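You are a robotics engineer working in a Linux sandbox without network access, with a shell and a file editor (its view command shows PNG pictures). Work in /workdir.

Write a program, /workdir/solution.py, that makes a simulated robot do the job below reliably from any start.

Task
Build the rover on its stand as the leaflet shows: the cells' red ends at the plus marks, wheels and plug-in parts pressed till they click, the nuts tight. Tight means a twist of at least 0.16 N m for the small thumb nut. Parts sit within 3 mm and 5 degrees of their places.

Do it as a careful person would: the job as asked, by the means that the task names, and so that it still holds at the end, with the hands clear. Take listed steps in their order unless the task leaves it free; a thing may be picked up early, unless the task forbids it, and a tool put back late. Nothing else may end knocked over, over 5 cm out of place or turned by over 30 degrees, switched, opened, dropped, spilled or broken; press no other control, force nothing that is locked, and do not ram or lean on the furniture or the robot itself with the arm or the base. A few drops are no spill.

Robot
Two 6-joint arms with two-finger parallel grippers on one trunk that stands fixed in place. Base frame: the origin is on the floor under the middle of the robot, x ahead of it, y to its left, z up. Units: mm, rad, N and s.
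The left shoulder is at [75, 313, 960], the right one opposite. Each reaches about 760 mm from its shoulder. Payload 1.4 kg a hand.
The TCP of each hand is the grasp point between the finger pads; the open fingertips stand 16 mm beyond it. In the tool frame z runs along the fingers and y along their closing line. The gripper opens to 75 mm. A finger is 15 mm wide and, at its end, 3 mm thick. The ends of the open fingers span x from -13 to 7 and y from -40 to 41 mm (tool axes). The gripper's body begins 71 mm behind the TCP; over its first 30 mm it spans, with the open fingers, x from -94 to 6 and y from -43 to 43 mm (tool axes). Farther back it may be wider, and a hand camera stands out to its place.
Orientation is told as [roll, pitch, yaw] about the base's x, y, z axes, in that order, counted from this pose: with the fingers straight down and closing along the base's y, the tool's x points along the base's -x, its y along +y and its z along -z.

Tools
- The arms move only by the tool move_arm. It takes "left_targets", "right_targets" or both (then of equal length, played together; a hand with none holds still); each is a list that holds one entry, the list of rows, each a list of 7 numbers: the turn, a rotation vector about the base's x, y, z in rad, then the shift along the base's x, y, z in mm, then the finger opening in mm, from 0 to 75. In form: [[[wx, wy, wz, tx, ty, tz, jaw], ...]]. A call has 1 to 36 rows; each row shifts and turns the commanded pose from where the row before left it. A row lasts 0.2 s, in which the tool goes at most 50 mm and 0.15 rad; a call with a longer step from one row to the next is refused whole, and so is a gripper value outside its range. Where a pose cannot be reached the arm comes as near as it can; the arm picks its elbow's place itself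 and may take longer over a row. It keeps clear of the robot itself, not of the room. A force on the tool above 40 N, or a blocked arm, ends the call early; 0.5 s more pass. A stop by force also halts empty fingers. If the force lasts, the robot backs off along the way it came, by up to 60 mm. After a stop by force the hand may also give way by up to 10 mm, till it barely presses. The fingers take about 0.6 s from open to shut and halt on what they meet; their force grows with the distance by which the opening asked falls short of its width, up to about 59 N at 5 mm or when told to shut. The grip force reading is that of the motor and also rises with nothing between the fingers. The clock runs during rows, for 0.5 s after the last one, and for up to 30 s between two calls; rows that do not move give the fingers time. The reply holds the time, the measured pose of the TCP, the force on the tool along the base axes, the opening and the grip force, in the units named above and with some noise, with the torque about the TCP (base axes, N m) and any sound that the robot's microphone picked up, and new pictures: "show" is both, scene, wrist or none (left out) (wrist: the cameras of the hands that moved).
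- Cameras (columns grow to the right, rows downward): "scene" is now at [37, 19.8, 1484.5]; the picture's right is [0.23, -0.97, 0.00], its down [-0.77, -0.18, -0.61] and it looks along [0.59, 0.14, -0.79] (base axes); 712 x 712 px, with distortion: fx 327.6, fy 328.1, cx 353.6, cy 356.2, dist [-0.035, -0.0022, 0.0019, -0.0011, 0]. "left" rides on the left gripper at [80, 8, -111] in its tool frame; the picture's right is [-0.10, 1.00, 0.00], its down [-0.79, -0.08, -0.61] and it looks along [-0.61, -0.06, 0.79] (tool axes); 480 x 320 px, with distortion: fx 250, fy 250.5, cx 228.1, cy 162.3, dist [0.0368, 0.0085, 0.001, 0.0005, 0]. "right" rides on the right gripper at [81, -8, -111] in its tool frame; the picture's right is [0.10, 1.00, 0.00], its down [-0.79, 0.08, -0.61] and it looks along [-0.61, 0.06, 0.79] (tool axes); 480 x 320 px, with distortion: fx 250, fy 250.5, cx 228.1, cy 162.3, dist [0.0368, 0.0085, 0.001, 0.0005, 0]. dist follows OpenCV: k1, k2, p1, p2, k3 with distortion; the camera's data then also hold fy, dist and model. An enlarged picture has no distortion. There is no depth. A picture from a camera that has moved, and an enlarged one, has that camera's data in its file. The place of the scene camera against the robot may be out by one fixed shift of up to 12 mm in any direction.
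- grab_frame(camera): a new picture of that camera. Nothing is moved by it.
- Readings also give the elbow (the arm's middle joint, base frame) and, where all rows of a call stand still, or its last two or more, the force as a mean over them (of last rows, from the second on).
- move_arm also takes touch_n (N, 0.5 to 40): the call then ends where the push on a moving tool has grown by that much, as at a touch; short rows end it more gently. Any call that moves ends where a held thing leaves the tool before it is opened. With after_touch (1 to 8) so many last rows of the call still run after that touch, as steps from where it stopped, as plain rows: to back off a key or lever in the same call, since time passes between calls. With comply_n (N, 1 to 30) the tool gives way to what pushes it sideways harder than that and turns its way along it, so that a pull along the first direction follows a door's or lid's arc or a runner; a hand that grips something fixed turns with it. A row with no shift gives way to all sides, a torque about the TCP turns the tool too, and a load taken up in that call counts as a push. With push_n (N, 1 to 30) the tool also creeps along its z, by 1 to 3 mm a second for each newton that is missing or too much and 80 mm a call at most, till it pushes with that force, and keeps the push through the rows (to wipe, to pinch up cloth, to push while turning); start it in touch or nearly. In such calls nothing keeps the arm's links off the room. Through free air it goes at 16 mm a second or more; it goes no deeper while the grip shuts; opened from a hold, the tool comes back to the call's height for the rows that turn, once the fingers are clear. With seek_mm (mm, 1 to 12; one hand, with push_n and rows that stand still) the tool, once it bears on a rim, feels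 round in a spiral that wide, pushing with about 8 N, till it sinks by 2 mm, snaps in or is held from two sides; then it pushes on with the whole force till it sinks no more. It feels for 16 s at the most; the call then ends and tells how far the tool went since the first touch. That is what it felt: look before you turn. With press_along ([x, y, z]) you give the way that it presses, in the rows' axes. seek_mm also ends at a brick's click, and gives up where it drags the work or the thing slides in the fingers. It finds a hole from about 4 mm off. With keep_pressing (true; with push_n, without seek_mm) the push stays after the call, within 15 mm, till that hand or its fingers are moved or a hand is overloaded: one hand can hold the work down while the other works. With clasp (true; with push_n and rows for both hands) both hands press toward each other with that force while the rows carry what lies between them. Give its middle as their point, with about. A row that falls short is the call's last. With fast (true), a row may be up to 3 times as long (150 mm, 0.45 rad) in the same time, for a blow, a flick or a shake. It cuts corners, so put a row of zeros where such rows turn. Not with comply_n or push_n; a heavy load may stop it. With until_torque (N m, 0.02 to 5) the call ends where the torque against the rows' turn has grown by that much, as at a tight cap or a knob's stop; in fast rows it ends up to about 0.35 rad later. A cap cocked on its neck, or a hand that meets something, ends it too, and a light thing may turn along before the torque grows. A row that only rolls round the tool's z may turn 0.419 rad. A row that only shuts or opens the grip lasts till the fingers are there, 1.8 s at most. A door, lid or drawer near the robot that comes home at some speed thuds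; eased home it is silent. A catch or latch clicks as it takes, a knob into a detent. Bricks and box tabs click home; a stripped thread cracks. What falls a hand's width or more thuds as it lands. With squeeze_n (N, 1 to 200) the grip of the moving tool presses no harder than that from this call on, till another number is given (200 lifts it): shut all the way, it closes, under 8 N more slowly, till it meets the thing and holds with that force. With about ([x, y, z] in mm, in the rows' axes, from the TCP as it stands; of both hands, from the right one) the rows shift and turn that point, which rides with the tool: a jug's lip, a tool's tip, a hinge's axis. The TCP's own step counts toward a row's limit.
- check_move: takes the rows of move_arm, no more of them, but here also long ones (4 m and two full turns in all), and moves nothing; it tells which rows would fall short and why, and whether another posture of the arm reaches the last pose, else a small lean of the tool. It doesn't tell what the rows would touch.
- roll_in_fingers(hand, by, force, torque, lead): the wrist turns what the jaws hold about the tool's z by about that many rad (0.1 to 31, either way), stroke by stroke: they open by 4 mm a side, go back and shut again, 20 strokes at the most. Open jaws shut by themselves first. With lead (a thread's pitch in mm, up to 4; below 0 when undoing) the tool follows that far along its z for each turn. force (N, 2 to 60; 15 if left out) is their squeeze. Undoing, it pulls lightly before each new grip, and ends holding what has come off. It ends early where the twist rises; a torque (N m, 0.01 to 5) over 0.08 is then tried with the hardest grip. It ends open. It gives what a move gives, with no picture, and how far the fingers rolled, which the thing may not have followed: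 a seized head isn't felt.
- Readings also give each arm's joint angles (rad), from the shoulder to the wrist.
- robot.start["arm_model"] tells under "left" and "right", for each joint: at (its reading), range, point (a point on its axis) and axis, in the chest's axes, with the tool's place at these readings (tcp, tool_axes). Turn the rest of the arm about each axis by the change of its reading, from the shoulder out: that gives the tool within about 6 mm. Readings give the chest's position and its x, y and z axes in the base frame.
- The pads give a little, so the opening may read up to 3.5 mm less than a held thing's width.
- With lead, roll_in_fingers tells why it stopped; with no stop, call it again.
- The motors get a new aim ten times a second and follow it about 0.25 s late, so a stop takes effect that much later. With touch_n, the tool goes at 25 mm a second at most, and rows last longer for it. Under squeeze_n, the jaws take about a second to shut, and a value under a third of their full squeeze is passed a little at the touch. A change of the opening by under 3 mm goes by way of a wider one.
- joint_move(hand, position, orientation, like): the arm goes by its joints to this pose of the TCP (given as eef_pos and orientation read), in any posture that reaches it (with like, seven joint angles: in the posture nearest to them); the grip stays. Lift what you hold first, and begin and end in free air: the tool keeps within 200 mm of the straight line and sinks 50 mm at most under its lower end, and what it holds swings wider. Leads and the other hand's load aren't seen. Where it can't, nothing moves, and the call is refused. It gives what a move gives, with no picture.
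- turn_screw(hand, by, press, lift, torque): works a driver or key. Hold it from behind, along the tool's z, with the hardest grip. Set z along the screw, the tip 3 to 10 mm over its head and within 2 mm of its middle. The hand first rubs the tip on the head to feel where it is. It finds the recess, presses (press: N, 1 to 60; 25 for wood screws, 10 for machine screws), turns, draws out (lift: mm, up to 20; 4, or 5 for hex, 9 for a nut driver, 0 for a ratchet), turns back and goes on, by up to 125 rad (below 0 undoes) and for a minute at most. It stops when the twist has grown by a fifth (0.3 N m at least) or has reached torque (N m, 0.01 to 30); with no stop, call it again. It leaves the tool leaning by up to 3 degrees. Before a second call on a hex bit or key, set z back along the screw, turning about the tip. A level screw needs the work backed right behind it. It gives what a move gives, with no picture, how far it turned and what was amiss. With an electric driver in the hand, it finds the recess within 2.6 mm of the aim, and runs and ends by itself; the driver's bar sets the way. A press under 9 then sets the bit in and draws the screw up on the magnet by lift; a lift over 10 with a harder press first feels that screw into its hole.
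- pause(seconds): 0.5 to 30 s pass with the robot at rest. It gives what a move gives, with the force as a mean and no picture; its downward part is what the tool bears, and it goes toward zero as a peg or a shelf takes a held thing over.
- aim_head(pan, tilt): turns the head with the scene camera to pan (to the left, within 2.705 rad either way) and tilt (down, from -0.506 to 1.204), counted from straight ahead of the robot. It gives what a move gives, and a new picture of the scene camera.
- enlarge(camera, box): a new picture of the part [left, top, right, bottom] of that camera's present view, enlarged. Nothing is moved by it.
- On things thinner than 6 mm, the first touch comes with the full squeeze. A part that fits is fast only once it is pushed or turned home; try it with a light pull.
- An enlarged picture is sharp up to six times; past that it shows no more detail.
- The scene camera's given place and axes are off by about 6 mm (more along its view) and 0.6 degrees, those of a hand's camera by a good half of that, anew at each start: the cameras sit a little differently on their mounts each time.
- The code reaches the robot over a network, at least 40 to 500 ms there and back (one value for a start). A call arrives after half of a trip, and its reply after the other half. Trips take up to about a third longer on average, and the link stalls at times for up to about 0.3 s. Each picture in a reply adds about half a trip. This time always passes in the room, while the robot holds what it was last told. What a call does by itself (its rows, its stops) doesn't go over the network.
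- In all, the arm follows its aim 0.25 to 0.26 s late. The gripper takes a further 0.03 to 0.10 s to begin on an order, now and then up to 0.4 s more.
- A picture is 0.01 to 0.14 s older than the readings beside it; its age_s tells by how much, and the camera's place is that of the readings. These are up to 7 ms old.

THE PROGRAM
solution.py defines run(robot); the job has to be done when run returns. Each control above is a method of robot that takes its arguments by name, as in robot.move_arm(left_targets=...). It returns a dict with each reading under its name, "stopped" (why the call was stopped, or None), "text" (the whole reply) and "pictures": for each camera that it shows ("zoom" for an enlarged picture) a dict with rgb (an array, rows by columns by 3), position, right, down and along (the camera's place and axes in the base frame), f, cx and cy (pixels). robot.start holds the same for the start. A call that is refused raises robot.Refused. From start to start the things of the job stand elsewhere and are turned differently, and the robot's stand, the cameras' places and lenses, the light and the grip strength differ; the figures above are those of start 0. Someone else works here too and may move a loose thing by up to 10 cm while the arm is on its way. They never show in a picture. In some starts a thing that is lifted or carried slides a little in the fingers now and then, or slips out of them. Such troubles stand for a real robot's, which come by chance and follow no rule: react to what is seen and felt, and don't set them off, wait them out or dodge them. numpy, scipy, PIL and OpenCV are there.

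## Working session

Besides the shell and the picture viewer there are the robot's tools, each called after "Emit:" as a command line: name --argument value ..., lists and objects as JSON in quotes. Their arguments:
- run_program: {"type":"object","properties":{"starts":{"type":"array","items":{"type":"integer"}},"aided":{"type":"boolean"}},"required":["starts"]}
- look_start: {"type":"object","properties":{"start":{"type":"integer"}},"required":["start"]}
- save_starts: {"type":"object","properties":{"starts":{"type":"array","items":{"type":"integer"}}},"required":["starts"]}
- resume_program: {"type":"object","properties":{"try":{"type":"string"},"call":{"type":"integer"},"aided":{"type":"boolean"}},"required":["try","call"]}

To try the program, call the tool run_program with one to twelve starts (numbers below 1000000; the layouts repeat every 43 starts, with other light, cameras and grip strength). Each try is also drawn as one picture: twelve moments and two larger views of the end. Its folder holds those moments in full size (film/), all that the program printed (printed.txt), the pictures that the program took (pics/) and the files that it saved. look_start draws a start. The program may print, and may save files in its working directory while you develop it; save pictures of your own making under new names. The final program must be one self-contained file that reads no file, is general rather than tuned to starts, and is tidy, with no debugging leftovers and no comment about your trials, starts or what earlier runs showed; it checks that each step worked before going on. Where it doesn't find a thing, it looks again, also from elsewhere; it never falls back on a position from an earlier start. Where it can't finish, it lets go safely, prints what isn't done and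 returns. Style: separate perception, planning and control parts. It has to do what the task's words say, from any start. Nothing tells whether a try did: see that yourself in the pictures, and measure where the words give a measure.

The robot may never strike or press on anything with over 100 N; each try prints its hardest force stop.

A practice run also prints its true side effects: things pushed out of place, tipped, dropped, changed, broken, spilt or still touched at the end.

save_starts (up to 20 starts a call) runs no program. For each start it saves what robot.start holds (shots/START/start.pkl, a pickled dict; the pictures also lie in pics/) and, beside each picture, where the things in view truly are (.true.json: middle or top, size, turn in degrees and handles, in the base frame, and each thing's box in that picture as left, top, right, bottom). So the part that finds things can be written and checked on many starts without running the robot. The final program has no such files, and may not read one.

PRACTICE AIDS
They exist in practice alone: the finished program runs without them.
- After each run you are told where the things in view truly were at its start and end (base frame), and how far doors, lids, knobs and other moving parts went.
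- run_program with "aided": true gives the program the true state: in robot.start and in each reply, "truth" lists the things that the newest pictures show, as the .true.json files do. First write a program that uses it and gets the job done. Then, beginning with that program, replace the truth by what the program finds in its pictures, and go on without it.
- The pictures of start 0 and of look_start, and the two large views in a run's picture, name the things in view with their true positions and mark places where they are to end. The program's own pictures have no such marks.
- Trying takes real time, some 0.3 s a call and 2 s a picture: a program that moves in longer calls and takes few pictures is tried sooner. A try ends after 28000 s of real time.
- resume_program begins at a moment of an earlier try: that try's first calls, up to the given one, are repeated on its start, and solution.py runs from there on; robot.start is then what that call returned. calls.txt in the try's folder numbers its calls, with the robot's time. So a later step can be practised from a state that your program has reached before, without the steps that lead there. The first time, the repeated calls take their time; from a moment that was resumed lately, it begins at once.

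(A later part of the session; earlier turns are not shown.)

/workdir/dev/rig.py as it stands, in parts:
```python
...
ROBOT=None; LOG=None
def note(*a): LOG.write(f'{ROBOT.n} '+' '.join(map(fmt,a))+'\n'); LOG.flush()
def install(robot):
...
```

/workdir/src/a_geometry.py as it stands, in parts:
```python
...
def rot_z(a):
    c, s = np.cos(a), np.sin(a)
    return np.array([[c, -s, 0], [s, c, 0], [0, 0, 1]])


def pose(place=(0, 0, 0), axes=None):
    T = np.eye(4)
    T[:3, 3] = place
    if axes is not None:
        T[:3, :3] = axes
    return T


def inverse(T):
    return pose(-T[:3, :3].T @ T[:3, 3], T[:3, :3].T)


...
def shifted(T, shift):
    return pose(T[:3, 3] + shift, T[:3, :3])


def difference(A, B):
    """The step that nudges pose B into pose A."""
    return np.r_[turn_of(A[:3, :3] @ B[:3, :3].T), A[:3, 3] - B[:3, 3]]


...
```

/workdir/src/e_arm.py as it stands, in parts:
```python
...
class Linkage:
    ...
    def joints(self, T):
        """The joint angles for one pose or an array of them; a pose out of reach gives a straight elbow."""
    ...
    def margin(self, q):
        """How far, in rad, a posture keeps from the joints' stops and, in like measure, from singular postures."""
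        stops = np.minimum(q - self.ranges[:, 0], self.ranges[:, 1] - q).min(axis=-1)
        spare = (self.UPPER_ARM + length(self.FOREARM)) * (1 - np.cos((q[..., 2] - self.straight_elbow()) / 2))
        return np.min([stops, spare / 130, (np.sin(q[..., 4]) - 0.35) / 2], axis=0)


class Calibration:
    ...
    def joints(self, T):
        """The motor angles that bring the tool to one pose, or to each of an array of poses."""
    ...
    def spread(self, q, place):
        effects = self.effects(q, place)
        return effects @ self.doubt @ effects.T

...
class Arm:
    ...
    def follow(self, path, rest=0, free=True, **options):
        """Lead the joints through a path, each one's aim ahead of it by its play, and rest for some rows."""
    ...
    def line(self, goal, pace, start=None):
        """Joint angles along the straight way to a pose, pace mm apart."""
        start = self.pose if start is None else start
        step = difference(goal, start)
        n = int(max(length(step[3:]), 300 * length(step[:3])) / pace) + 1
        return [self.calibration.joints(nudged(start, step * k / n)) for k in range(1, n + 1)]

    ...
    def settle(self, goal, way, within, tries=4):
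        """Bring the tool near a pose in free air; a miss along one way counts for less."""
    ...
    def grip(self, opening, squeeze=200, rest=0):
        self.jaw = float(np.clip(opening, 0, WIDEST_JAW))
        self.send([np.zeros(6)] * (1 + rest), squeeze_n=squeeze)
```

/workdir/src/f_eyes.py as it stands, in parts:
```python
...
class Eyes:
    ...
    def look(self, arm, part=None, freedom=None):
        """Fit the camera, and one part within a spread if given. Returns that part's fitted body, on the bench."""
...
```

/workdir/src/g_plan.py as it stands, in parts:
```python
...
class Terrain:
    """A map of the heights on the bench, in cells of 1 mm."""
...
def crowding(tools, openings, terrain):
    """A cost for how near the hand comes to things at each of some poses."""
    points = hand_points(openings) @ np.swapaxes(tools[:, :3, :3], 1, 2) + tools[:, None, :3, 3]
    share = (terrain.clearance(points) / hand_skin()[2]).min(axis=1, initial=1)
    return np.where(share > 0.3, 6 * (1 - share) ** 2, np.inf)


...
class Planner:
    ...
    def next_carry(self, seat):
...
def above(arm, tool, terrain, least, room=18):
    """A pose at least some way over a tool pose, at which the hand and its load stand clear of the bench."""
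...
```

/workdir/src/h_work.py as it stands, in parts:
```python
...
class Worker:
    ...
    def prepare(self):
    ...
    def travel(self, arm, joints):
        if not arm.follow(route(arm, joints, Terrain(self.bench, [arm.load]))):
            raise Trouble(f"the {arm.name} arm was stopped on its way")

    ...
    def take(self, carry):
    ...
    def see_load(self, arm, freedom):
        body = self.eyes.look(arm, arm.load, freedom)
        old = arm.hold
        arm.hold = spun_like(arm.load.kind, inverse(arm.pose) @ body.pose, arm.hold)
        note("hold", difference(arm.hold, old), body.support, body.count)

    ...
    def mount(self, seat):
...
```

```bash
cd /workdir; cat src/h_work.py dev/rig.py dev/sol_main.py dev/overlay.py dev/mont.py
```

```text
from g_plan import *


# ======================================================================
# Control: picking, placing and pressing
# ======================================================================

class Worker:
    PARK = (230, 480, 1020)

    def __init__(self, robot):
        self.robot = robot
        self.arms = [Arm(robot, "left"), Arm(robot, "right")]
        self.eyes = self.bench = self.planner = self.busy = None

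    def prepare(self):
        for arm in self.arms:
            arm.follow(arm.sweep(self.parking(arm)))
        self.eyes = Eyes(self.robot)
        self.bench = self.eyes.bench
        self.planner = Planner(self.bench, self.arms)
        for arm in reversed(self.arms):
            self.calibrate(arm)

    def parking(self, arm):
        return arm.linkage.joints(pose(np.multiply(self.PARK, (1, -arm.linkage.sign, 1)), rot_y(np.pi)))

    def use(self, arm):
        """Give the bench to one arm, or to none."""
        if self.busy not in (None, arm):
            self.travel(self.busy, self.parking(self.busy))
        self.busy = arm

    def travel(self, arm, joints):
        if not arm.follow(route(arm, joints, Terrain(self.bench, [arm.load]))):
            raise Trouble(f"the {arm.name} arm was stopped on its way")

    def calibrate(self, arm):
        """Look at the bench from several postures."""
        self.use(arm)
        doubt, side = spread(0.35, 3), -arm.linkage.sign
        x0, y0, z0 = self.bench.chassis.pose[:3, 3]
        for k, (x, y, roll, pitch, opening) in enumerate([(-130, 90, 0, 0.15, 75), (-60, 170, 0.9, 0.1, 45), (-70, 60, -0.7, 0.45, 30)]):
            place = np.array([x0 + x, y0 + side * y, z0 + 130 - 20 * k])
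            out = place[:2] - arm.linkage.base[:2]
            axes = rot_z(np.arctan2(out[1], out[0])) @ rot_y(np.pi - pitch) @ rot_z(side * roll)
            while arm.linkage.margin(arm.calibration.joints(pose(place, axes))) < 0.1 and length(place[:2] - arm.linkage.base[:2]) > 300:
                place[:2] -= 10 * unit(out)
            arm.jaw = opening
            self.travel(arm, arm.calibration.joints(pose(place, axes)))
            arm.grip(opening)
            if k < 2:
                doubt = self.eyes.find_mount(arm, doubt)
            self.eyes.look(arm)

    def locate(self, arm, part, freedom):
        """Look at a loose part from the hand and note where it lies."""
        body = self.eyes.look(arm, part, freedom)
        if body.support < 0.35:
            raise Trouble(f"the {part.kind.name} is not where it was")
        part.pose = spun_like(part.kind, body.pose, part.pose)

    def take(self, carry):
        arm, part = carry.arm, carry.part
        self.use(arm)
        part.pose = carry.start
        terrain = Terrain(self.bench, [part])
        arm.jaw = carry.opening
        tool = part.pose @ carry.grasp
        self.travel(arm, arm.calibration.joints(above(arm, shifted(tool, 25 * way_out(tool)), Terrain(self.bench), 10)))
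        self.locate(arm, part, spread((1, 1, 4), (3, 3, 1)))
        tool = part.pose @ carry.grasp
        out = way_out(tool)
        near = shifted(tool, out * (4 + np.max((apply(part.pose, part.shape.points) - apply(tool, 16 * Z)) @ out)))
        arm.go(near, 8)
        self.locate(arm, part, spread((1, 1, 2), (1.5, 1.5, 0.5)))
        tool = part.pose @ carry.grasp
        arm.settle(shifted(tool, out * (out @ (arm.pose - tool)[:3, 3])), out, 1.5)
        arm.go(tool, 4)
        note("down", difference(arm.pose, tool), arm.force)
        arm.settle(tool, 0 * out, 1.3, 2)
        note("settled", difference(arm.pose, tool), arm.force)
        before = arm.pose
        arm.grip(0, 40, rest=2)
        note("shut", arm.width, carry.width, difference(arm.pose, before), arm.force)
        closing = arm.pose[:3, 1]
        part.pose = shifted(part.pose, closing * (closing @ (arm.pose @ inverse(carry.grasp) - part.pose)[:3, 3]))
        self.locate(arm, part, spread((1, 1, 2), (1.5, 1.5, 0.4)))
        arm.load, arm.hold = part, inverse(arm.pose) @ part.pose
        note("held", difference(arm.hold, inverse(carry.grasp)))
        arm.follow(arm.line(shifted(arm.pose, 20 * out), 5) + arm.line(above(arm, shifted(arm.pose, 20 * out), terrain, 5), 15, shifted(arm.pose, 20 * out)))

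    def see_load(self, arm, freedom):
        body = self.eyes.look(arm, arm.load, freedom)
        old = arm.hold
        arm.hold = spun_like(arm.load.kind, inverse(arm.pose) @ body.pose, arm.hold)
        note("hold", difference(arm.hold, old), body.support, body.count)

    def put(self, carry):
        arm, part, kind = carry.arm, carry.part, carry.part.kind
        terrain = Terrain(self.bench, [part])
        tool_at = lambda way: shifted(carry.goal, way * carry.entry) @ inverse(arm.hold)
        self.travel(arm, arm.calibration.joints(above(arm, tool_at(kind.depth + 6), terrain, 5)))
        self.see_load(arm, spread(0.7, 0.4))
        arm.go(tool_at(kind.depth + 4), 6)
        self.see_load(arm, spread(0.3, 0.2))
        arm.settle(tool_at(kind.depth + 3), carry.entry, 0.7)
        note("ready", difference(arm.pose, tool_at(kind.depth + 3)), arm.force)
        arm.sounds = []
        if kind.clicks and carry.seat:
            for push in (10, 16, 24):
                arm.follow(arm.line(tool_at(-45), 2), free=False, touch_n=push)
                note("pushed", push, difference(arm.pose, tool_at(0)), arm.force)
                if "snap" in arm.sounds:
                    break
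        else:
            arm.go(tool_at(-2), 2, rest=2, free=False)
            note("in", difference(arm.pose, tool_at(0)), arm.force)
        self.see_load(arm, spread(2, 2))
        note("seen", difference(arm.pose @ arm.hold, carry.goal))
        part.pose, part.seat = carry.goal, carry.seat
        arm.load = None
        before = arm.pose
        arm.grip(carry.release, rest=1)
        note("opened", difference(arm.pose, before), arm.force)
        out = shifted(arm.pose, 20 * way_out(arm.pose))
        arm.follow(arm.line(out, 5) + arm.line(above(arm, out, Terrain(self.bench), 0), 15, out))
        body = self.eyes.look(arm, part, spread(3, 3))
        note("left", difference(body.pose, carry.goal), body.support)

    def mount(self, seat):
        while True:
            carry = self.planner.next_carry(seat)
            note("carry", seat.name, carry)
            self.take(carry)
            self.put(carry)
            if carry.seat:
                return


def note(*things):
    pass
"""Development harness: call log, overlays, checkpoints for resume_program."""
import sys,os,glob,pickle,time,re,io
import h_work as W
from h_work import *
from overlay import overlay
from mont import mont
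class Logged:
    def __init__(s,robot): s.r=robot; s.start=robot.start; s.Refused=robot.Refused; s.n=0; s.t=robot.start.get('t'); s.truth=None
    def __getattr__(s,name):
        f=getattr(s.r,name)
        def call(**k):
            r=f(**k); s.n+=1; s.t=r.get('t',s.t)
            if r.get('truth'): s.truth=r['truth']
            known=r'^(t|stops so far|\w+ joints allow a turn.*|left_\S+|right_\S+|left_joint angles|right_joint angles|left_mean force|right_mean force|chest position|chest axes|head pan, tilt):'
            extra=[l for l in r['text'].split('\n') if l.strip() and not re.match(known,l)] if name not in('grab_frame','enlarge','aim_head') else []
            if extra or r.get('stopped'): LOG.write(f"   [{s.n} {name} {({a:b for a,b in k.items() if 'targets' not in a and a not in('show','press_along','squeeze_n')}) or ''}] {' | '.join(extra)[:400]}\n"); LOG.flush()
            return r
        return call
def fmt(x):
    if isinstance(x,Carry):
        c=x; a,b=c.start@c.grasp,c.goal@c.grasp; d=lambda T:(int(np.degrees(np.arccos(min(1,-T[2,2])))),int(np.degrees(np.arcsin(T[2,1]))),int(np.degrees(np.arcsin(-T[2,:3]@c.arm.mount[:3,2]))),round(float(c.arm.linkage.margin(c.arm.calibration.joints(T))),2))
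        return f"{c.arm.name} cost {c.cost:.1f} w{c.width:.0f} +{c.opening-c.width:.0f} +{c.release-c.width:.0f} {d(a)} {d(b)}"+('' if c.seat else f' -> {c.goal[:3,3].round()}')
    if isinstance(x,np.ndarray):
        if x.shape==(6,): return '<'+' '.join(f'{v:.1f}' for v in np.degrees(x[:3]))+' | '+' '.join(f'{v:.1f}' for v in x[3:])+'>'
        return '['+' '.join(f'{v:.1f}' for v in x.ravel())+']'
    return f'{x:.2f}' if isinstance(x,(float,np.floating)) else str(x)
ROBOT=None; LOG=None
def note(*a): LOG.write(f'{ROBOT.n} '+' '.join(map(fmt,a))+'\n'); LOG.flush()
def install(robot):
    global ROBOT,LOG
    ROBOT=Logged(robot); LOG=open('log.txt','w'); os.makedirs('ov',exist_ok=True)
    for m in list(sys.modules.values()):
        if getattr(m,'__file__',None) and m.__file__.startswith('/workdir/src'): m.note=note
    look=Eyes.look
    def logged_look(self,arm,*a,**k):
        before=arm.pose; self.last=None
        try: return look(self,arm,*a,**k)
        finally:
            f=self.last; self.last=None
            if f is not None:
                ims=[cv2.resize(overlay(v,f.camera,f.bodies,1,5),(720,480)) if v.size[0]>500 else overlay(v,f.camera,f.bodies,1.5,4) for v in f.views]
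                cv2.imwrite(f'ov/{ROBOT.n:04d}.jpg',np.hstack(ims)[...,::-1]); note('  look',arm.name[0],difference(arm.pose,before),f.eye.support,f.eye.count)
    Eyes.look=logged_look
    return ROBOT
CONST={}
def consts():
    if not CONST:
        for s in STEPS: CONST['seat '+s.name]=s; CONST['kind '+s.kind.name]=s.kind; CONST['shape '+s.kind.name]=s.kind.shape
        for k,t in enumerate(TRAYS): CONST[f'tray{k}']=t.shape
        CONST['chassis']=CHASSIS; CONST['robot']=ROBOT
    return CONST
class P(pickle.Pickler):
    def persistent_id(s,o): return s.ids.get(id(o))
class U(pickle.Unpickler):
    def persistent_load(s,k): return consts()[k]
def key(r): return f"{r['t']}_{r['left_eef_pos'][0]:.0f}_{r['right_eef_pos'][1]:.0f}"
def save(w,label):
    r=ROBOT.pause(seconds=0.5); os.makedirs('/workdir/tmp/cp',exist_ok=True)
    with open(f'/workdir/tmp/cp/{time.time():.0f}_{os.path.basename(os.getcwd())}_{ROBOT.n}_{key(r)}.pkl','wb') as f:
        p=P(f); p.ids={id(v):k for k,v in consts().items()}; p.dump((w,label,ROBOT.n))
    note('=== checkpoint',label,'t',r['t'],'cpu',time.process_time())
def load():
    r=ROBOT.start
    if r['t']<1: return None,None
    fs=[]
    for f in glob.glob('/workdir/tmp/cp/*.pkl'):
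        t,a,b=map(float,f[:-4].split('_')[-3:]); d=abs(t-r['t'])/10+abs(a-r['left_eef_pos'][0])+abs(b-r['right_eef_pos'][1]); fs.append((round(d,1),-int(os.path.basename(f).split('_')[0]),f))
    d,_,f=min(fs); print('resume',f,d)
    w,label,ROBOT.n=U(open(f,'rb')).load()
    return w,label
import os; os.environ['OMP_NUM_THREADS']=os.environ['OPENBLAS_NUM_THREADS']='1'
import sys,traceback; sys.path[:0]=['/workdir/dev','/workdir/src']
from rig import *
import rig
UPTO=8
def run(robot):
    robot=install(robot); w,label=load()
    try:
        if w is None: w=Worker(robot); w.prepare(); label=0; save(w,0)
        for k in range(label,UPTO):
            w.mount(STEPS[k]); save(w,k+1)
    except Exception: rig.LOG.write(traceback.format_exc()); print(traceback.format_exc()[-600:])
import numpy as np, cv2
from c_vision import *
def overlay(view,camera,bodies,scale=2,step=2.5):
    o=Outline(view,camera,bodies,step,1.5)
    im=cv2.resize(np.clip(view.image,0,255).astype(np.uint8),None,fx=scale,fy=scale,interpolation=cv2.INTER_CUBIC)
    for p,b in zip(o.pixel,o.body):
        q=(p+.5)*scale-.5
        cv2.circle(im,(int(round(q[0]*16)),int(round(q[1]*16))),12,(255,0,255) if bodies[b].riding else (0,255,255),-1,cv2.LINE_AA,4)
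    return im
import numpy as np, cv2
def mont(ims,cols,name,size=None,labels=None):
    if size: ims=[cv2.resize(m,size,interpolation=cv2.INTER_CUBIC if size[0]>m.shape[1] else cv2.INTER_AREA) for m in ims]
    h=max(m.shape[0] for m in ims); w=max(m.shape[1] for m in ims); rows=-(-len(ims)//cols)
    W=np.zeros((rows*h,cols*w,3),np.uint8)
    for i,m in enumerate(ims):
        m=np.ascontiguousarray(m).copy(); t=str(i if labels is None else labels[i])
        cv2.putText(m,t,(3,14),0,.5,(0,0,0),3); cv2.putText(m,t,(3,14),0,.5,(255,255,0),1)
        W[i//cols*h:i//cols*h+m.shape[0],i%cols*w:i%cols*w+m.shape[1]]=m
    cv2.imwrite(name,W[...,::-1])
```

View /workdir/start0/pics/000_scene.png

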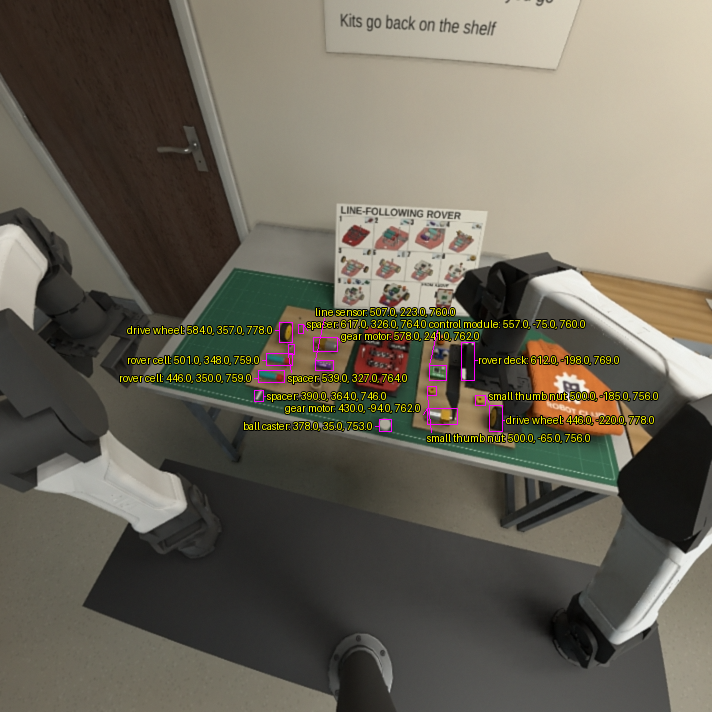

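```bash
cd /workdir; ls runs; ls tmp | head -80; ls runs/012_start3 runs/012_start3/film; grep -n checkpoint runs/012_start3/log.txt; ls tmp/cp | wc -l
```

```text
002_start0
003_start6
004_start1
004_start14
004_start16
004_start3
005_start3
005_start4
005_start6
005_start7
006_start16
006_start3
007_start3
007_start4
008_start0
008_start1
008_start10
008_start11
008_start17
008_start4
008_start6
008_start7
009_start3
010_start3
010_start4
011_start3
012_start3
012_start7
a.png
armerr.py
armerr2.py
b.png
bundle0.pkl
bundle1.pkl
cp
dbg.py
dbg2.py
dyn.py
dyn2.py
dyn3.py
dyn4.py
dyn5.py
dyn6.py
finger.py
fval.json
initcams.py
kin0.py
o1.txt
o2.txt
s0.png
s1.png
s10.png
s11.png
s4.png
s6.png
s7.png
sv0.pkl
sv1.pkl
sv11.pkl
sv4.pkl
sv6.pkl
sv7.pkl
t1.py
t2.py
t_arm.py
t_plan.py
t_search.py
t_survey.py
tab.py
truthbench.py
val.json
runs/012_start3:
calls.txt
film
film.png
log.txt
ov
pics
printed.txt
solution.py

runs/012_start3/film:
00_0s.png
01_31s.png
02_55s.png
03_83s.png
04_105s.png
05_133s.png
06_166s.png
07_213s.png
08_276s.png
09_352s.png
10_439s.png
11_540s.png
7:35 === checkpoint 0 t 63.80 cpu 20.42
31:65 === checkpoint 1 t 120.10 cpu 34.12
55:96 === checkpoint 2 t 176.70 cpu 47.21
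77:125 === checkpoint 3 t 224.40 cpu 61.54
105:159 === checkpoint 4 t 288.00 cpu 73.85
130:191 === checkpoint 5 t 357.40 cpu 96.81
155:222 === checkpoint 6 t 426.70 cpu 115.17
177:249 === checkpoint 7 t 477.80 cpu 129.56
199:282 === checkpoint 8 t 539.90 cpu 147.30
18
```

```bash
cd /workdir; sed -i 's/^UPTO=8/UPTO=12/' dev/sol_main.py; cp dev/sol_main.py solution.py; tail -3 runs/012_start3/calls.txt | cut -c1-200; ls tmp/cp | grep 012_start3 | tail -2
```

```text
280 536.0 s grab_frame
281 536.5 s enlarge
282 539.9 s pause
1797902609_012_start3_249_477.8_458_-481.pkl
1797902761_012_start3_282_539.9_227_-94.pkl
```

Emit:
resume_program --try "012_start3" --call 282

```text
start 3: the program ran to its end; ended at 559 s after 7 calls; force stops 0; side effects: none; picture: runs/013_start3/film.png
truly, at the start (base frame, mm): gear motor middle [415.0, 165.0, 762.0], turned -91.0 degrees; gear motor middle [254.0, -188.0, 762.0], turned -88.0 degrees; spacer middle [555.0, 282.0, 754.0], turned -91.0 degrees; spacer middle [472.0, 277.0, 764.0], turned -118.0 degrees; spacer middle [500.0, 150.0, 764.0], turned -90.0 degrees; rover deck middle [438.0, -289.0, 769.0], turned -89.0 degrees; rover cell middle [281.0, 270.0, 759.0], turned -90.0 degrees; rover cell middle [336.0, 270.0, 759.0], turned -90.0 degrees; ball caster middle [232.0, 122.0, 753.0], turned 17.0 degrees; line sensor middle [345.0, 145.0, 760.0], turned -90.0 degrees; drive wheel middle [419.0, 280.0, 778.0], turned -180.0 degrees; drive wheel middle [272.0, -313.0, 778.0], turned -179.0 degrees; small thumb nut middle [324.0, -157.0, 756.0], turned -89.0 degrees; small thumb nut middle [325.0, -217.0, 756.0], turned -89.0 degrees; small thumb nut middle [326.0, -277.0, 756.0], turned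 -89.0 degrees; control module middle [381.0, -167.0, 760.0], turned -89.0 degrees
truly, at the end (base frame, mm): gear motor middle [441.0, 18.0, 796.0], turned -99.0 degrees; gear motor middle [456.0, -69.0, 788.0], turned 90.0 degrees; spacer middle [555.0, 282.0, 754.0], turned -91.0 degrees; spacer middle [458.0, 288.0, 756.0], turned -127.0 degrees; spacer middle [500.0, 150.0, 764.0], turned -90.0 degrees; rover deck middle [438.0, -289.0, 769.0], turned -89.0 degrees; rover cell middle [385.0, -25.0, 784.0], turned -90.0 degrees; rover cell middle [420.0, -25.0, 784.0], turned -90.0 degrees; ball caster middle [232.0, 122.0, 753.0], turned 17.0 degrees; line sensor middle [327.0, -25.0, 777.0], turned -90.0 degrees; drive wheel middle [421.0, 281.0, 777.0], turned 0.0 degrees; drive wheel middle [456.0, -102.0, 787.0], turned 178.0 degrees; small thumb nut middle [324.0, -157.0, 756.0], turned -89.0 degrees; small thumb nut middle [325.0, -217.0, 756.0], turned -89.0 degrees; small thumb nut middle [326.0, -277.0, 756.0], turned -89.0 degrees; control module middle [381.0, -167.0, 760.0], turned -89.0 degrees
resume /workdir/tmp/cp/1797902761_012_start3_282_539.9_227_-94.pkl 25.4
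Traceback (most recent call last):
  File "solution.py", line 11, in run
    w.mount(STEPS[k]); save(w,k+1)
    ~~~~~~~^^^^^^^^^^
  File "/workdir/src/h_work.py", line 135, in mount
    self.take(carry)
    ~~~~~~~~~^^^^^^^
  File "/workdir/src/h_work.py", line 76, in take
    self.locate(arm, part, spread((1, 1, 2), (1.5, 1.5, 0.5)))
    ~~~~~~~~~~~^^^^^^^^^^^^^^^^^^^^^^^^^^^^^^^^^^^^^^^^^^^^^^^
  File "/workdir/src/h_work.py", line 60, in locate
    raise Trouble(f"the {part.kind.name} is not where it was")
d_bench.Trouble: the spacer is not where it was
```

```bash
cd /workdir; cat runs/013_start3/log.txt | head -20; head -3 runs/013_start3/calls.txt; tail -9 runs/013_start3/calls.txt; sed -n 125,199p runs/012_start3/log.txt | cut -c1-220
```

```text
282 carry rear spacer left cost 0.3 w12 +12 +8 (14, 0, 66, 0.32) (15, 0, 67, 0.12)
286   look l <0.2 -0.0 -0.2 | 1.2 -0.6 1.2> 0.92 457
289   look l <0.0 0.2 0.0 | -0.9 -0.2 -0.3> 0.63 389
Traceback (most recent call last):
  File "solution.py", line 11, in run
    w.mount(STEPS[k]); save(w,k+1)
    ~~~~~~~^^^^^^^^^^
  File "/workdir/src/h_work.py", line 135, in mount
    self.take(carry)
    ~~~~~~~~~^^^^^^^
  File "/workdir/src/h_work.py", line 76, in take
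    self.locate(arm, part, spread((1, 1, 2), (1.5, 1.5, 0.5)))
    ~~~~~~~~~~~^^^^^^^^^^^^^^^^^^^^^^^^^^^^^^^^^^^^^^^^^^^^^^^
  File "/workdir/src/h_work.py", line 60, in locate
    raise Trouble(f"the {part.kind.name} is not where it was")
d_bench.Trouble: the spacer is not where it was
1 1.2 s move_arm
2 5.2 s move_arm
3 6.4 s aim_head
281 530.5 s enlarge
282 533.9 s pause
283 550.0 s move_arm
284 554.0 s move_arm
285 554.3 s grab_frame
286 554.8 s enlarge
287 558.2 s move_arm
288 558.5 s grab_frame
289 558.9 s enlarge
186 hold <0.5 0.4 0.0 | 0.1 0.0 -0.4> 0.87 277
186 seen <0.2 0.1 0.1 | 0.3 -0.3 -0.3>
187 opened <-0.4 0.2 0.3 | 1.4 -1.4 -3.5> [-2.5 2.2 15.3]
190   look l <0.1 0.1 -0.0 | -1.3 -0.9 -2.9> 0.83 2184
190 left <0.1 0.7 0.2 | 0.3 -0.3 -0.5> 0.86
191 === checkpoint 5 t 357.40 cpu 96.81
191 carry right motor right cost 0.0 w25 +12 +8 (7, 0, 44, 0.32) (7, 0, 44, 0.32)
195   look r <-0.2 -0.2 -0.2 | 0.6 -4.2 1.1> 0.87 1317
198   look r <0.2 0.0 0.1 | -0.2 0.7 0.3> 0.88 1292
199 down <0.2 0.1 0.1 | -0.1 0.7 -0.0> [0.4 0.1 1.8]
199 settled <0.2 0.1 0.1 | -0.1 0.7 -0.0> [0.4 0.1 1.8]
200 shut 24.60 25 <-0.4 -0.3 -0.3 | -0.4 -0.4 -0.7> [0.3 -0.2 0.9]
202   look r <-0.1 -0.0 0.1 | -0.1 0.2 -0.4> 0.86 1184
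202 held <0.0 -0.2 -0.1 | 0.3 -0.2 -1.2>
206   look r <0.1 0.3 0.1 | -2.1 1.8 -2.2> 0.80 1870
206 hold <-0.1 -0.1 -0.4 | -0.1 -0.1 0.0> 0.88 279
209   look r <0.1 0.1 -0.0 | 0.1 0.0 -0.4> 0.82 1798
209 hold <0.0 -0.1 0.1 | -0.0 0.0 -0.0> 0.89 281
212 ready <-0.0 -0.1 -0.2 | 0.4 -0.1 0.6> [0.5 -0.5 -2.0]
   [213 move_arm {'touch_n': 10}] stopped in row 20 (right hand): the force on the tool changed by as much as was asked; the commanded pose now lies on the row's line, as far along as the tool got
213 pushed 10 <-0.1 0.3 0.1 | -1.2 0.4 -0.7> [-0.9 -0.3 1.1]
   [214 move_arm {'touch_n': 16}] stopped in row 22 (right hand): the force on the tool changed by as much as was asked; the commanded pose now lies on the row's line, as far along as the tool got
214 pushed 16 <-0.1 0.2 -0.1 | -1.0 -0.0 0.9> [0.7 -0.2 -0.2]
215 pushed 24 <-0.0 -0.2 -0.3 | -0.8 0.1 -3.6> [-2.4 -0.9 18.9]
217   look r <-0.3 -0.1 0.0 | 1.0 -0.2 3.1> 0.83 1729
217 hold <-0.4 -0.1 0.1 | 0.1 0.0 -0.1> 0.89 261
217 seen <-0.3 0.0 -0.3 | 0.2 -0.3 -0.3>
218 opened <0.2 -0.6 -0.1 | 1.8 1.1 -5.3> [-1.3 0.0 16.1]
221   look r <-0.1 0.1 -0.1 | -0.4 -0.6 -2.6> 0.83 2046
221 left <-0.7 0.1 -0.2 | 0.6 -0.6 0.4> 0.91
222 === checkpoint 6 t 426.70 cpu 115.17
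222 carry left wheel left cost 0.0 w56 +12 +8 (0, 0, 52, 0.32) (0, 0, 52, 0.26)
226   look l <-0.1 0.1 -0.4 | -1.8 -0.6 0.2> 0.77 724
229   look l <-0.0 -0.1 0.1 | 1.5 -0.1 0.9> 0.79 739
230 down <0.1 -0.0 -0.0 | 0.4 1.0 -0.4> [-0.3 0.3 0.9]
230 settled <0.1 -0.0 -0.0 | 0.4 1.0 -0.4> [-0.3 0.3 0.9]
231 shut 54.80 56 <-0.1 -0.1 -0.0 | -0.2 0.2 -1.2> [-0.5 -0.3 0.3]
233   look l <0.0 -0.1 0.0 | 0.3 -0.1 -0.3> 0.83 684
233 held <0.2 0.2 -0.0 | -1.2 -0.1 -1.8>
237   look l <0.1 0.1 0.2 | 0.2 1.2 0.2> 0.84 904
237 hold <0.0 -0.0 0.0 | -0.1 -0.0 0.0> 0.81 265
240   look l <0.0 0.0 0.1 | -0.5 -0.3 -0.4> 0.77 611
240 hold <0.0 0.0 0.0 | 0.0 -0.0 -0.0> 0.81 274
241 ready <0.1 0.1 0.1 | 0.3 0.7 -0.3> [4.4 -2.9 -0.4]
   [242 move_arm {'touch_n': 10}] heard: snap | stopped in row 17 (left hand): the force on the tool changed by as much as was asked; the commanded pose now lies on the row's line, as far along as the tool got
242 pushed 10 <2.7 1.2 0.5 | -1.1 -0.8 1.9> [1.7 -1.5 0.0]
244   look l <-0.3 -0.0 -0.0 | 0.7 0.3 -0.5> 0.76 799
244 hold <0.0 -0.0 0.0 | 0.0 -0.0 -0.1> 0.79 273
244 seen <2.4 1.2 0.5 | -0.5 -0.3 1.4>
245 opened <-0.2 -0.0 0.1 | 0.2 -0.3 -0.8> [0.9 -0.4 0.2]
248   look l <-0.2 -0.2 -0.2 | -0.3 -1.8 0.3> 0.79 1426
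248 left <-0.1 0.6 0.2 | 0.2 0.4 -1.1> 0.75
249 === checkpoint 7 t 477.80 cpu 129.56
249 carry right wheel right cost 0.0 w56 +12 +8 (0, 0, 52, 0.32) (0, 0, 52, 0.19)
253   look r <0.2 -0.0 -0.2 | 0.3 1.7 0.5> 0.94 758
256   look r <0.0 0.1 0.3 | 0.2 0.8 0.4> 0.95 708
258 down <0.1 0.2 0.1 | -1.5 1.3 -1.0> [0.7 0.1 0.3]
260 settled <0.1 0.2 -0.1 | -1.0 0.7 0.1> [-0.7 1.4 -1.9]
261 shut 55.10 56 <-0.2 -0.1 0.0 | 1.4 -0.2 -0.5> [-0.4 0.1 0.2]
263   look r <-0.0 0.1 -0.0 | -0.3 -0.6 -0.4> 0.95 621
263 held <-0.1 0.3 -0.3 | -0.0 0.0 -1.1>
267   look r <-0.3 0.1 0.0 | -0.9 1.0 -0.3> 0.84 1010
267 hold <0.0 0.1 0.0 | 0.1 -0.0 -0.1> 0.97 274
270   look r <-0.0 -0.1 -0.2 | 0.4 -1.6 0.1> 0.76 1175
270 hold <-0.0 -0.0 -0.0 | -0.0 -0.0 0.0> 0.92 251
274 ready <0.2 -0.1 0.1 | -0.4 0.4 -0.4> [2.1 1.2 -0.2]
   [275 move_arm {'touch_n': 10}] heard: snap | stopped in row 21 (right hand): the force on the tool changed by as much as was asked; the commanded pose now lies on the row's line, as far along as the tool got
275 pushed 10 <-4.0 1.0 -0.9 | -1.1 -0.1 0.2> [0.8 0.2 0.3]
277   look r <0.1 0.1 -0.0 | 0.6 -0.7 -0.4> 0.73 1273
277 hold <0.0 3.8 0.0 | 0.0 0.0 -0.5> 0.93 188
277 seen <-0.2 1.1 -1.0 | -0.4 -0.9 0.3>
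278 opened <0.1 0.0 -0.0 | -0.0 0.4 -0.0> [-0.7 -0.4 -0.0]
281   look r <0.1 -0.1 0.1 | 0.0 0.8 -0.4> 0.83 1572
281 left <0.4 -1.1 -0.9 | -0.5 -0.9 -0.6> 0.92
282 === checkpoint 8 t 539.90 cpu 147.30
```

View /workdir/runs/013_start3/film.png

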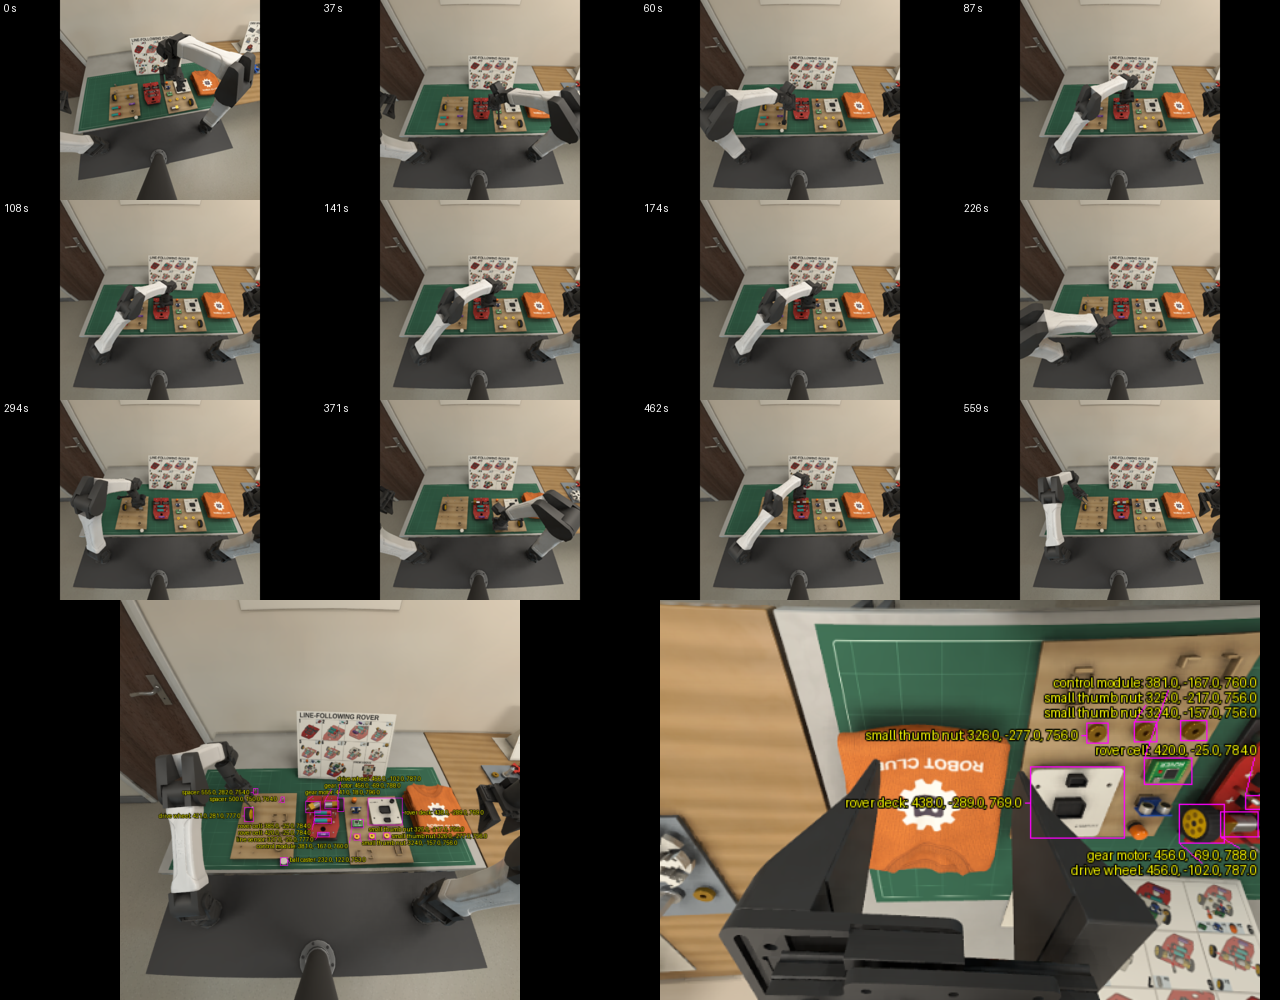

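```bash
cd /workdir; paste runs/012_start3/calls.txt runs/013_start3/calls.txt | awk '{d=$2-$6; if (NR==1 || (d-p)>0.25 || (p-d)>0.25) print; p=d}' | head -30; sed -n 77,105p runs/012_start3/log.txt | cut -c1-260
```

```text
1 1.2 s move_arm	1 1.2 s move_arm
31 55.8 s grab_frame	31 54.9 s grab_frame
34 61.4 s grab_frame	34 60.3 s grab_frame
60 110.8 s enlarge	60 108.9 s enlarge
64 117.1 s enlarge	64 114.9 s enlarge
118 213.3 s move_arm	118 209.0 s move_arm
182 333.7 s move_arm	182 327.6 s move_arm
187 349.7 s move_arm	187 344.6 s move_arm
213 404.0 s move_arm	213 396.8 s move_arm
231 446.8 s move_arm	231 440.7 s move_arm
242 467.3 s move_arm	242 461.8 s move_arm
245 471.2 s move_arm	245 466.1 s move_arm
246 473.6 s move_arm	246 467.9 s move_arm
	283 550.0 s move_arm
	284 554.0 s move_arm
	285 554.3 s grab_frame
	286 554.8 s enlarge
	287 558.2 s move_arm
	288 558.5 s grab_frame
	289 558.9 s enlarge
125 === checkpoint 3 t 224.40 cpu 61.54
125 carry caster left cost 0.3 w27 +12 +8 (3, 0, 56, 0.32) (0, 0, 52, 0.32)
   [126 move_arm ] left hand out of reach, approached as far as the arm can: row 13 (row 13: the arm would meet the robot's body; short by 14.0 mm and 0.052 rad)
128   look l <0.2 0.1 0.1 | 1.0 1.2 -0.1> 0.87 697
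   [129 move_arm ] left hand out of reach, approached as far as the arm can: row 1 (row 1: the arm would meet the robot's body; short by 9.0 mm and 0.017 rad)
131   look l <0.0 0.0 0.1 | 0.1 0.2 0.2> 0.87 678
   [136 move_arm ] left hand out of reach, approached as far as the arm can: row 2 (row 2: the arm would meet the robot's body; short by 4.0 mm and 0.0 rad)
136 down <-0.1 -0.0 0.2 | 1.1 0.0 52.6> [-0.1 -0.1 0.2]
   [137 move_arm ] left hand out of reach, approached as far as the arm can: row 9 (row 9: the arm would meet the robot's body; short by 5.0 mm and 0.0 rad)
   [138 move_arm ] left hand out of reach, approached as far as the arm can: row 9 (row 9: the arm would meet the robot's body; short by 5.0 mm and 0.0 rad)
138 settled <-0.4 -0.3 0.1 | 0.3 2.6 54.7> [0.5 0.9 -0.1]
139 shut 0.00 27 <-0.1 0.2 0.1 | -1.1 0.3 -1.0> [0.1 0.1 0.4]
141   look l <-0.0 -0.1 -0.1 | 0.3 -0.3 0.0> 0.87 617
141 held <0.9 -0.3 0.1 | -3.6 1.8 53.5>
145   look l <0.1 0.1 0.1 | -3.5 0.0 -1.5> 0.78 2250
145 hold <-0.0 0.0 0.0 | -0.0 -0.0 -0.0> 0.06 107
148   look l <-0.1 -0.2 -0.2 | 0.2 -2.0 1.8> 0.83 2114
148 hold <0.0 0.0 0.0 | -0.0 0.0 -0.0> 0.02 106
149 ready <0.1 0.0 0.0 | -0.1 0.1 0.5> [-2.8 1.4 0.2]
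150 pushed 10 <0.3 0.2 0.0 | -0.3 0.5 -45.9> [-2.7 4.4 0.3]
151 pushed 16 <0.1 -0.0 0.0 | -0.3 -0.1 -45.8> [1.8 -1.9 -0.4]
152 pushed 24 <0.1 -0.0 0.0 | -0.4 0.1 -46.0> [0.7 -0.7 -0.5]
154   look l <0.1 -0.3 -0.0 | 0.6 0.8 -0.5> 0.84 2072
154 hold <-0.0 0.0 -0.0 | -0.0 0.0 0.0> 0.00 0
154 seen <0.2 -0.4 0.0 | 0.7 1.3 -46.5>
155 opened <-0.1 -0.1 -0.0 | 1.2 -0.8 3.2> [-1.5 1.5 -0.0]
158   look l <-0.1 0.2 0.0 | 0.4 -0.2 0.0> 0.76 1874
158 left <0.0 -0.2 -0.0 | -0.5 -0.1 -0.2> 0.00
159 === checkpoint 4 t 288.00 cpu 73.85
```

```bash
cd /workdir; rm -rf tmp/cp/*; cat > dev/exp1.py <<'E'
import os; os.environ['OMP_NUM_THREADS']=os.environ['OPENBLAS_NUM_THREADS']='1'
import sys,traceback; sys.path[:0]=['/workdir/dev','/workdir/src']
from rig import *
import rig
def truth(name):
    t=rig.ROBOT.truth or []
    return [ {k:v for k,v in x.items() if k not in('box','name','size')} for x in t if name in x.get('name','')]
def nut(w,seat,mode):
    carry=w.planner.next_carry(seat); note('carry',seat.name,carry); w.take(carry)
    arm,part,kind=carry.arm,carry.part,NUT
    terrain=Terrain(w.bench,[part])
    tool_at=lambda way: shifted(carry.goal,way*Z)@inverse(arm.hold)
    w.travel(arm,arm.calibration.joints(above(arm,tool_at(kind.depth+6),terrain,5)))
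    w.see_load(arm,spread(0.7,0.4)); arm.go(tool_at(kind.depth+4),6); w.see_load(arm,spread(0.3,0.2))
    arm.settle(tool_at(kind.depth+3),Z,0.7); note('ready',difference(arm.pose,tool_at(kind.depth+3)),arm.force)
    arm.go(tool_at(-2),2,rest=2,free=False); note('on',difference(arm.pose,tool_at(0)),arm.force)
    w.see_load(arm,spread(2,2)); note('seen',difference(arm.pose@arm.hold,carry.goal))
    hold=arm.hold; h=difference(arm.pose@hold,carry.goal)[5]
    at=lambda a,z: shifted(carry.goal,z*Z)@pose(axes=rot_z(a*np.sign(carry.goal[2,2])))@inverse(hold)
    A=np.radians(np.arange(-90,91,5))
    ok=[arm.linkage.margin(arm.calibration.joints(at(a,0)))>0.08 and crowding(at(a,0)[None],np.array([30.]),terrain)[0]<1 for a in A]
    lo=hi=18
    while lo>0 and ok[lo-1]: lo-=1
    while hi<36 and ok[hi+1]: hi+=1
    lo,hi=A[lo],A[hi]; note('range',np.degrees([lo,hi]))
    def arc(a,b,z0,z1,pace=0.1):
        n=int(abs(b-a)/pace)+1
        return [arm.calibration.joints(at(x,z)) for x,z in zip(np.linspace(a,b,n+1)[1:],np.linspace(z0,z1,n+1)[1:])]
    a=0; total=0; stops=0
    for k in range(30):
        arm.grip(0,mode['sq'],rest=1); w0=arm.width
        done=arm.follow(arc(a,lo,h-mode['push'],h-mode['push']-1),rest=2,free=False,**({'until_torque':mode['tq']} if mode['tq'] else {}))
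        got=np.degrees(difference(arm.pose,at(lo,0))[2]); total+=np.degrees(a-lo)-got
        note('turned',k,w0,round(total),difference(arm.pose,at(lo,0)),arm.force,np.array(arm.reply[arm.name+'_moment'])*100)
        if not done: stops+=1
        arm.load=None; part.pose=shifted(carry.goal,h*Z); part.seat=seat
        if done: arm.go(at(lo,h),3,free=False)
        arm.grip(30)
        arm.follow(arc(lo+np.radians(got),hi,h,h,0.14)); a=hi
        body=w.eyes.look(arm,part,spread((2,2,0),(0.7,0.7,2))); h=difference(body.pose,carry.goal)[5]
        note('nut',difference(body.pose,carry.goal),body.support)
        if body.support<0.3 or stops>=mode['stops']: break
        if h<0.5 and not mode['tq']: stops+=1
        arm.settle(at(a,h),0*Z,1.5,2)
    part.pose=carry.goal
    out=shifted(arm.pose,20*Z); arm.follow(arm.line(out,5)+arm.line(above(arm,out,Terrain(w.bench),0),15,out))
def run(robot):
    robot=install(robot)
    try:
        w=Worker(robot); w.prepare()
        for k in range(8,12): w.mount(STEPS[k])
        for k,mode in zip(range(12,15),[dict(sq=15,push=5,tq=0.2,stops=2),dict(sq=15,push=2,tq=0,stops=3),dict(sq=50,push=2,tq=0.4,stops=2)]): nut(w,STEPS[k],mode)
        for k in range(15,18): w.mount(STEPS[k])
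    except Exception: rig.LOG.write(traceback.format_exc()); print(traceback.format_exc()[-600:])
E
cp dev/exp1.py solution.py
```

```text
(no output)
```

Emit:
run_program --starts '[3]'

```text
start 3: the program ran to its end; ended at 1641 s after 884 calls; force stops 0; side effects: none; picture: runs/014_start3/film.png
truly, at the start (base frame, mm): gear motor middle [415.0, 165.0, 762.0], turned -91.0 degrees; gear motor middle [254.0, -188.0, 762.0], turned -88.0 degrees; spacer middle [555.0, 282.0, 754.0], turned -91.0 degrees; spacer middle [472.0, 277.0, 764.0], turned -118.0 degrees; spacer middle [500.0, 150.0, 764.0], turned -90.0 degrees; rover deck middle [438.0, -289.0, 769.0], turned -89.0 degrees; rover cell middle [281.0, 270.0, 759.0], turned -90.0 degrees; rover cell middle [336.0, 270.0, 759.0], turned -90.0 degrees; ball caster middle [232.0, 122.0, 753.0], turned 17.0 degrees; line sensor middle [345.0, 145.0, 760.0], turned -90.0 degrees; drive wheel middle [419.0, 280.0, 778.0], turned -180.0 degrees; drive wheel middle [272.0, -313.0, 778.0], turned -179.0 degrees; small thumb nut middle [324.0, -157.0, 756.0], turned -89.0 degrees; small thumb nut middle [325.0, -217.0, 756.0], turned -89.0 degrees; small thumb nut middle [326.0, -277.0, 756.0], turned -89.0 degrees; control module middle [381.0, -167.0, 760.0], turned -89.0 degrees
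truly, at the end (base frame, mm): gear motor middle [415.0, 165.0, 763.0], turned 62.0 degrees; gear motor middle [254.0, -188.0, 763.0], turned 44.0 degrees; spacer middle [401.0, 25.0, 789.0], turned -78.0 degrees; spacer middle [487.0, -25.0, 789.0], turned 21.0 degrees; spacer middle [411.0, -143.0, 756.0], turned 153.0 degrees; rover deck middle [437.0, -26.0, 810.0], turned -90.0 degrees; rover cell middle [281.0, 270.0, 759.0], turned -90.0 degrees; rover cell middle [336.0, 270.0, 759.0], turned -90.0 degrees; ball caster middle [232.0, 122.0, 753.0], turned 17.0 degrees; line sensor middle [345.0, 145.0, 760.0], turned -90.0 degrees; drive wheel middle [419.0, 280.0, 778.0], turned -180.0 degrees; drive wheel middle [272.0, -313.0, 778.0], turned -179.0 degrees; small thumb nut middle [401.0, -75.0, 813.0], turned 48.0 degrees; small thumb nut middle [487.0, -25.0, 817.0], turned 135.0 degrees; small thumb nut middle [401.0, 25.0, 814.0], turned -140.0 degrees; control module middle [437.0, -26.0, 821.0], turned -90.0 degrees
```

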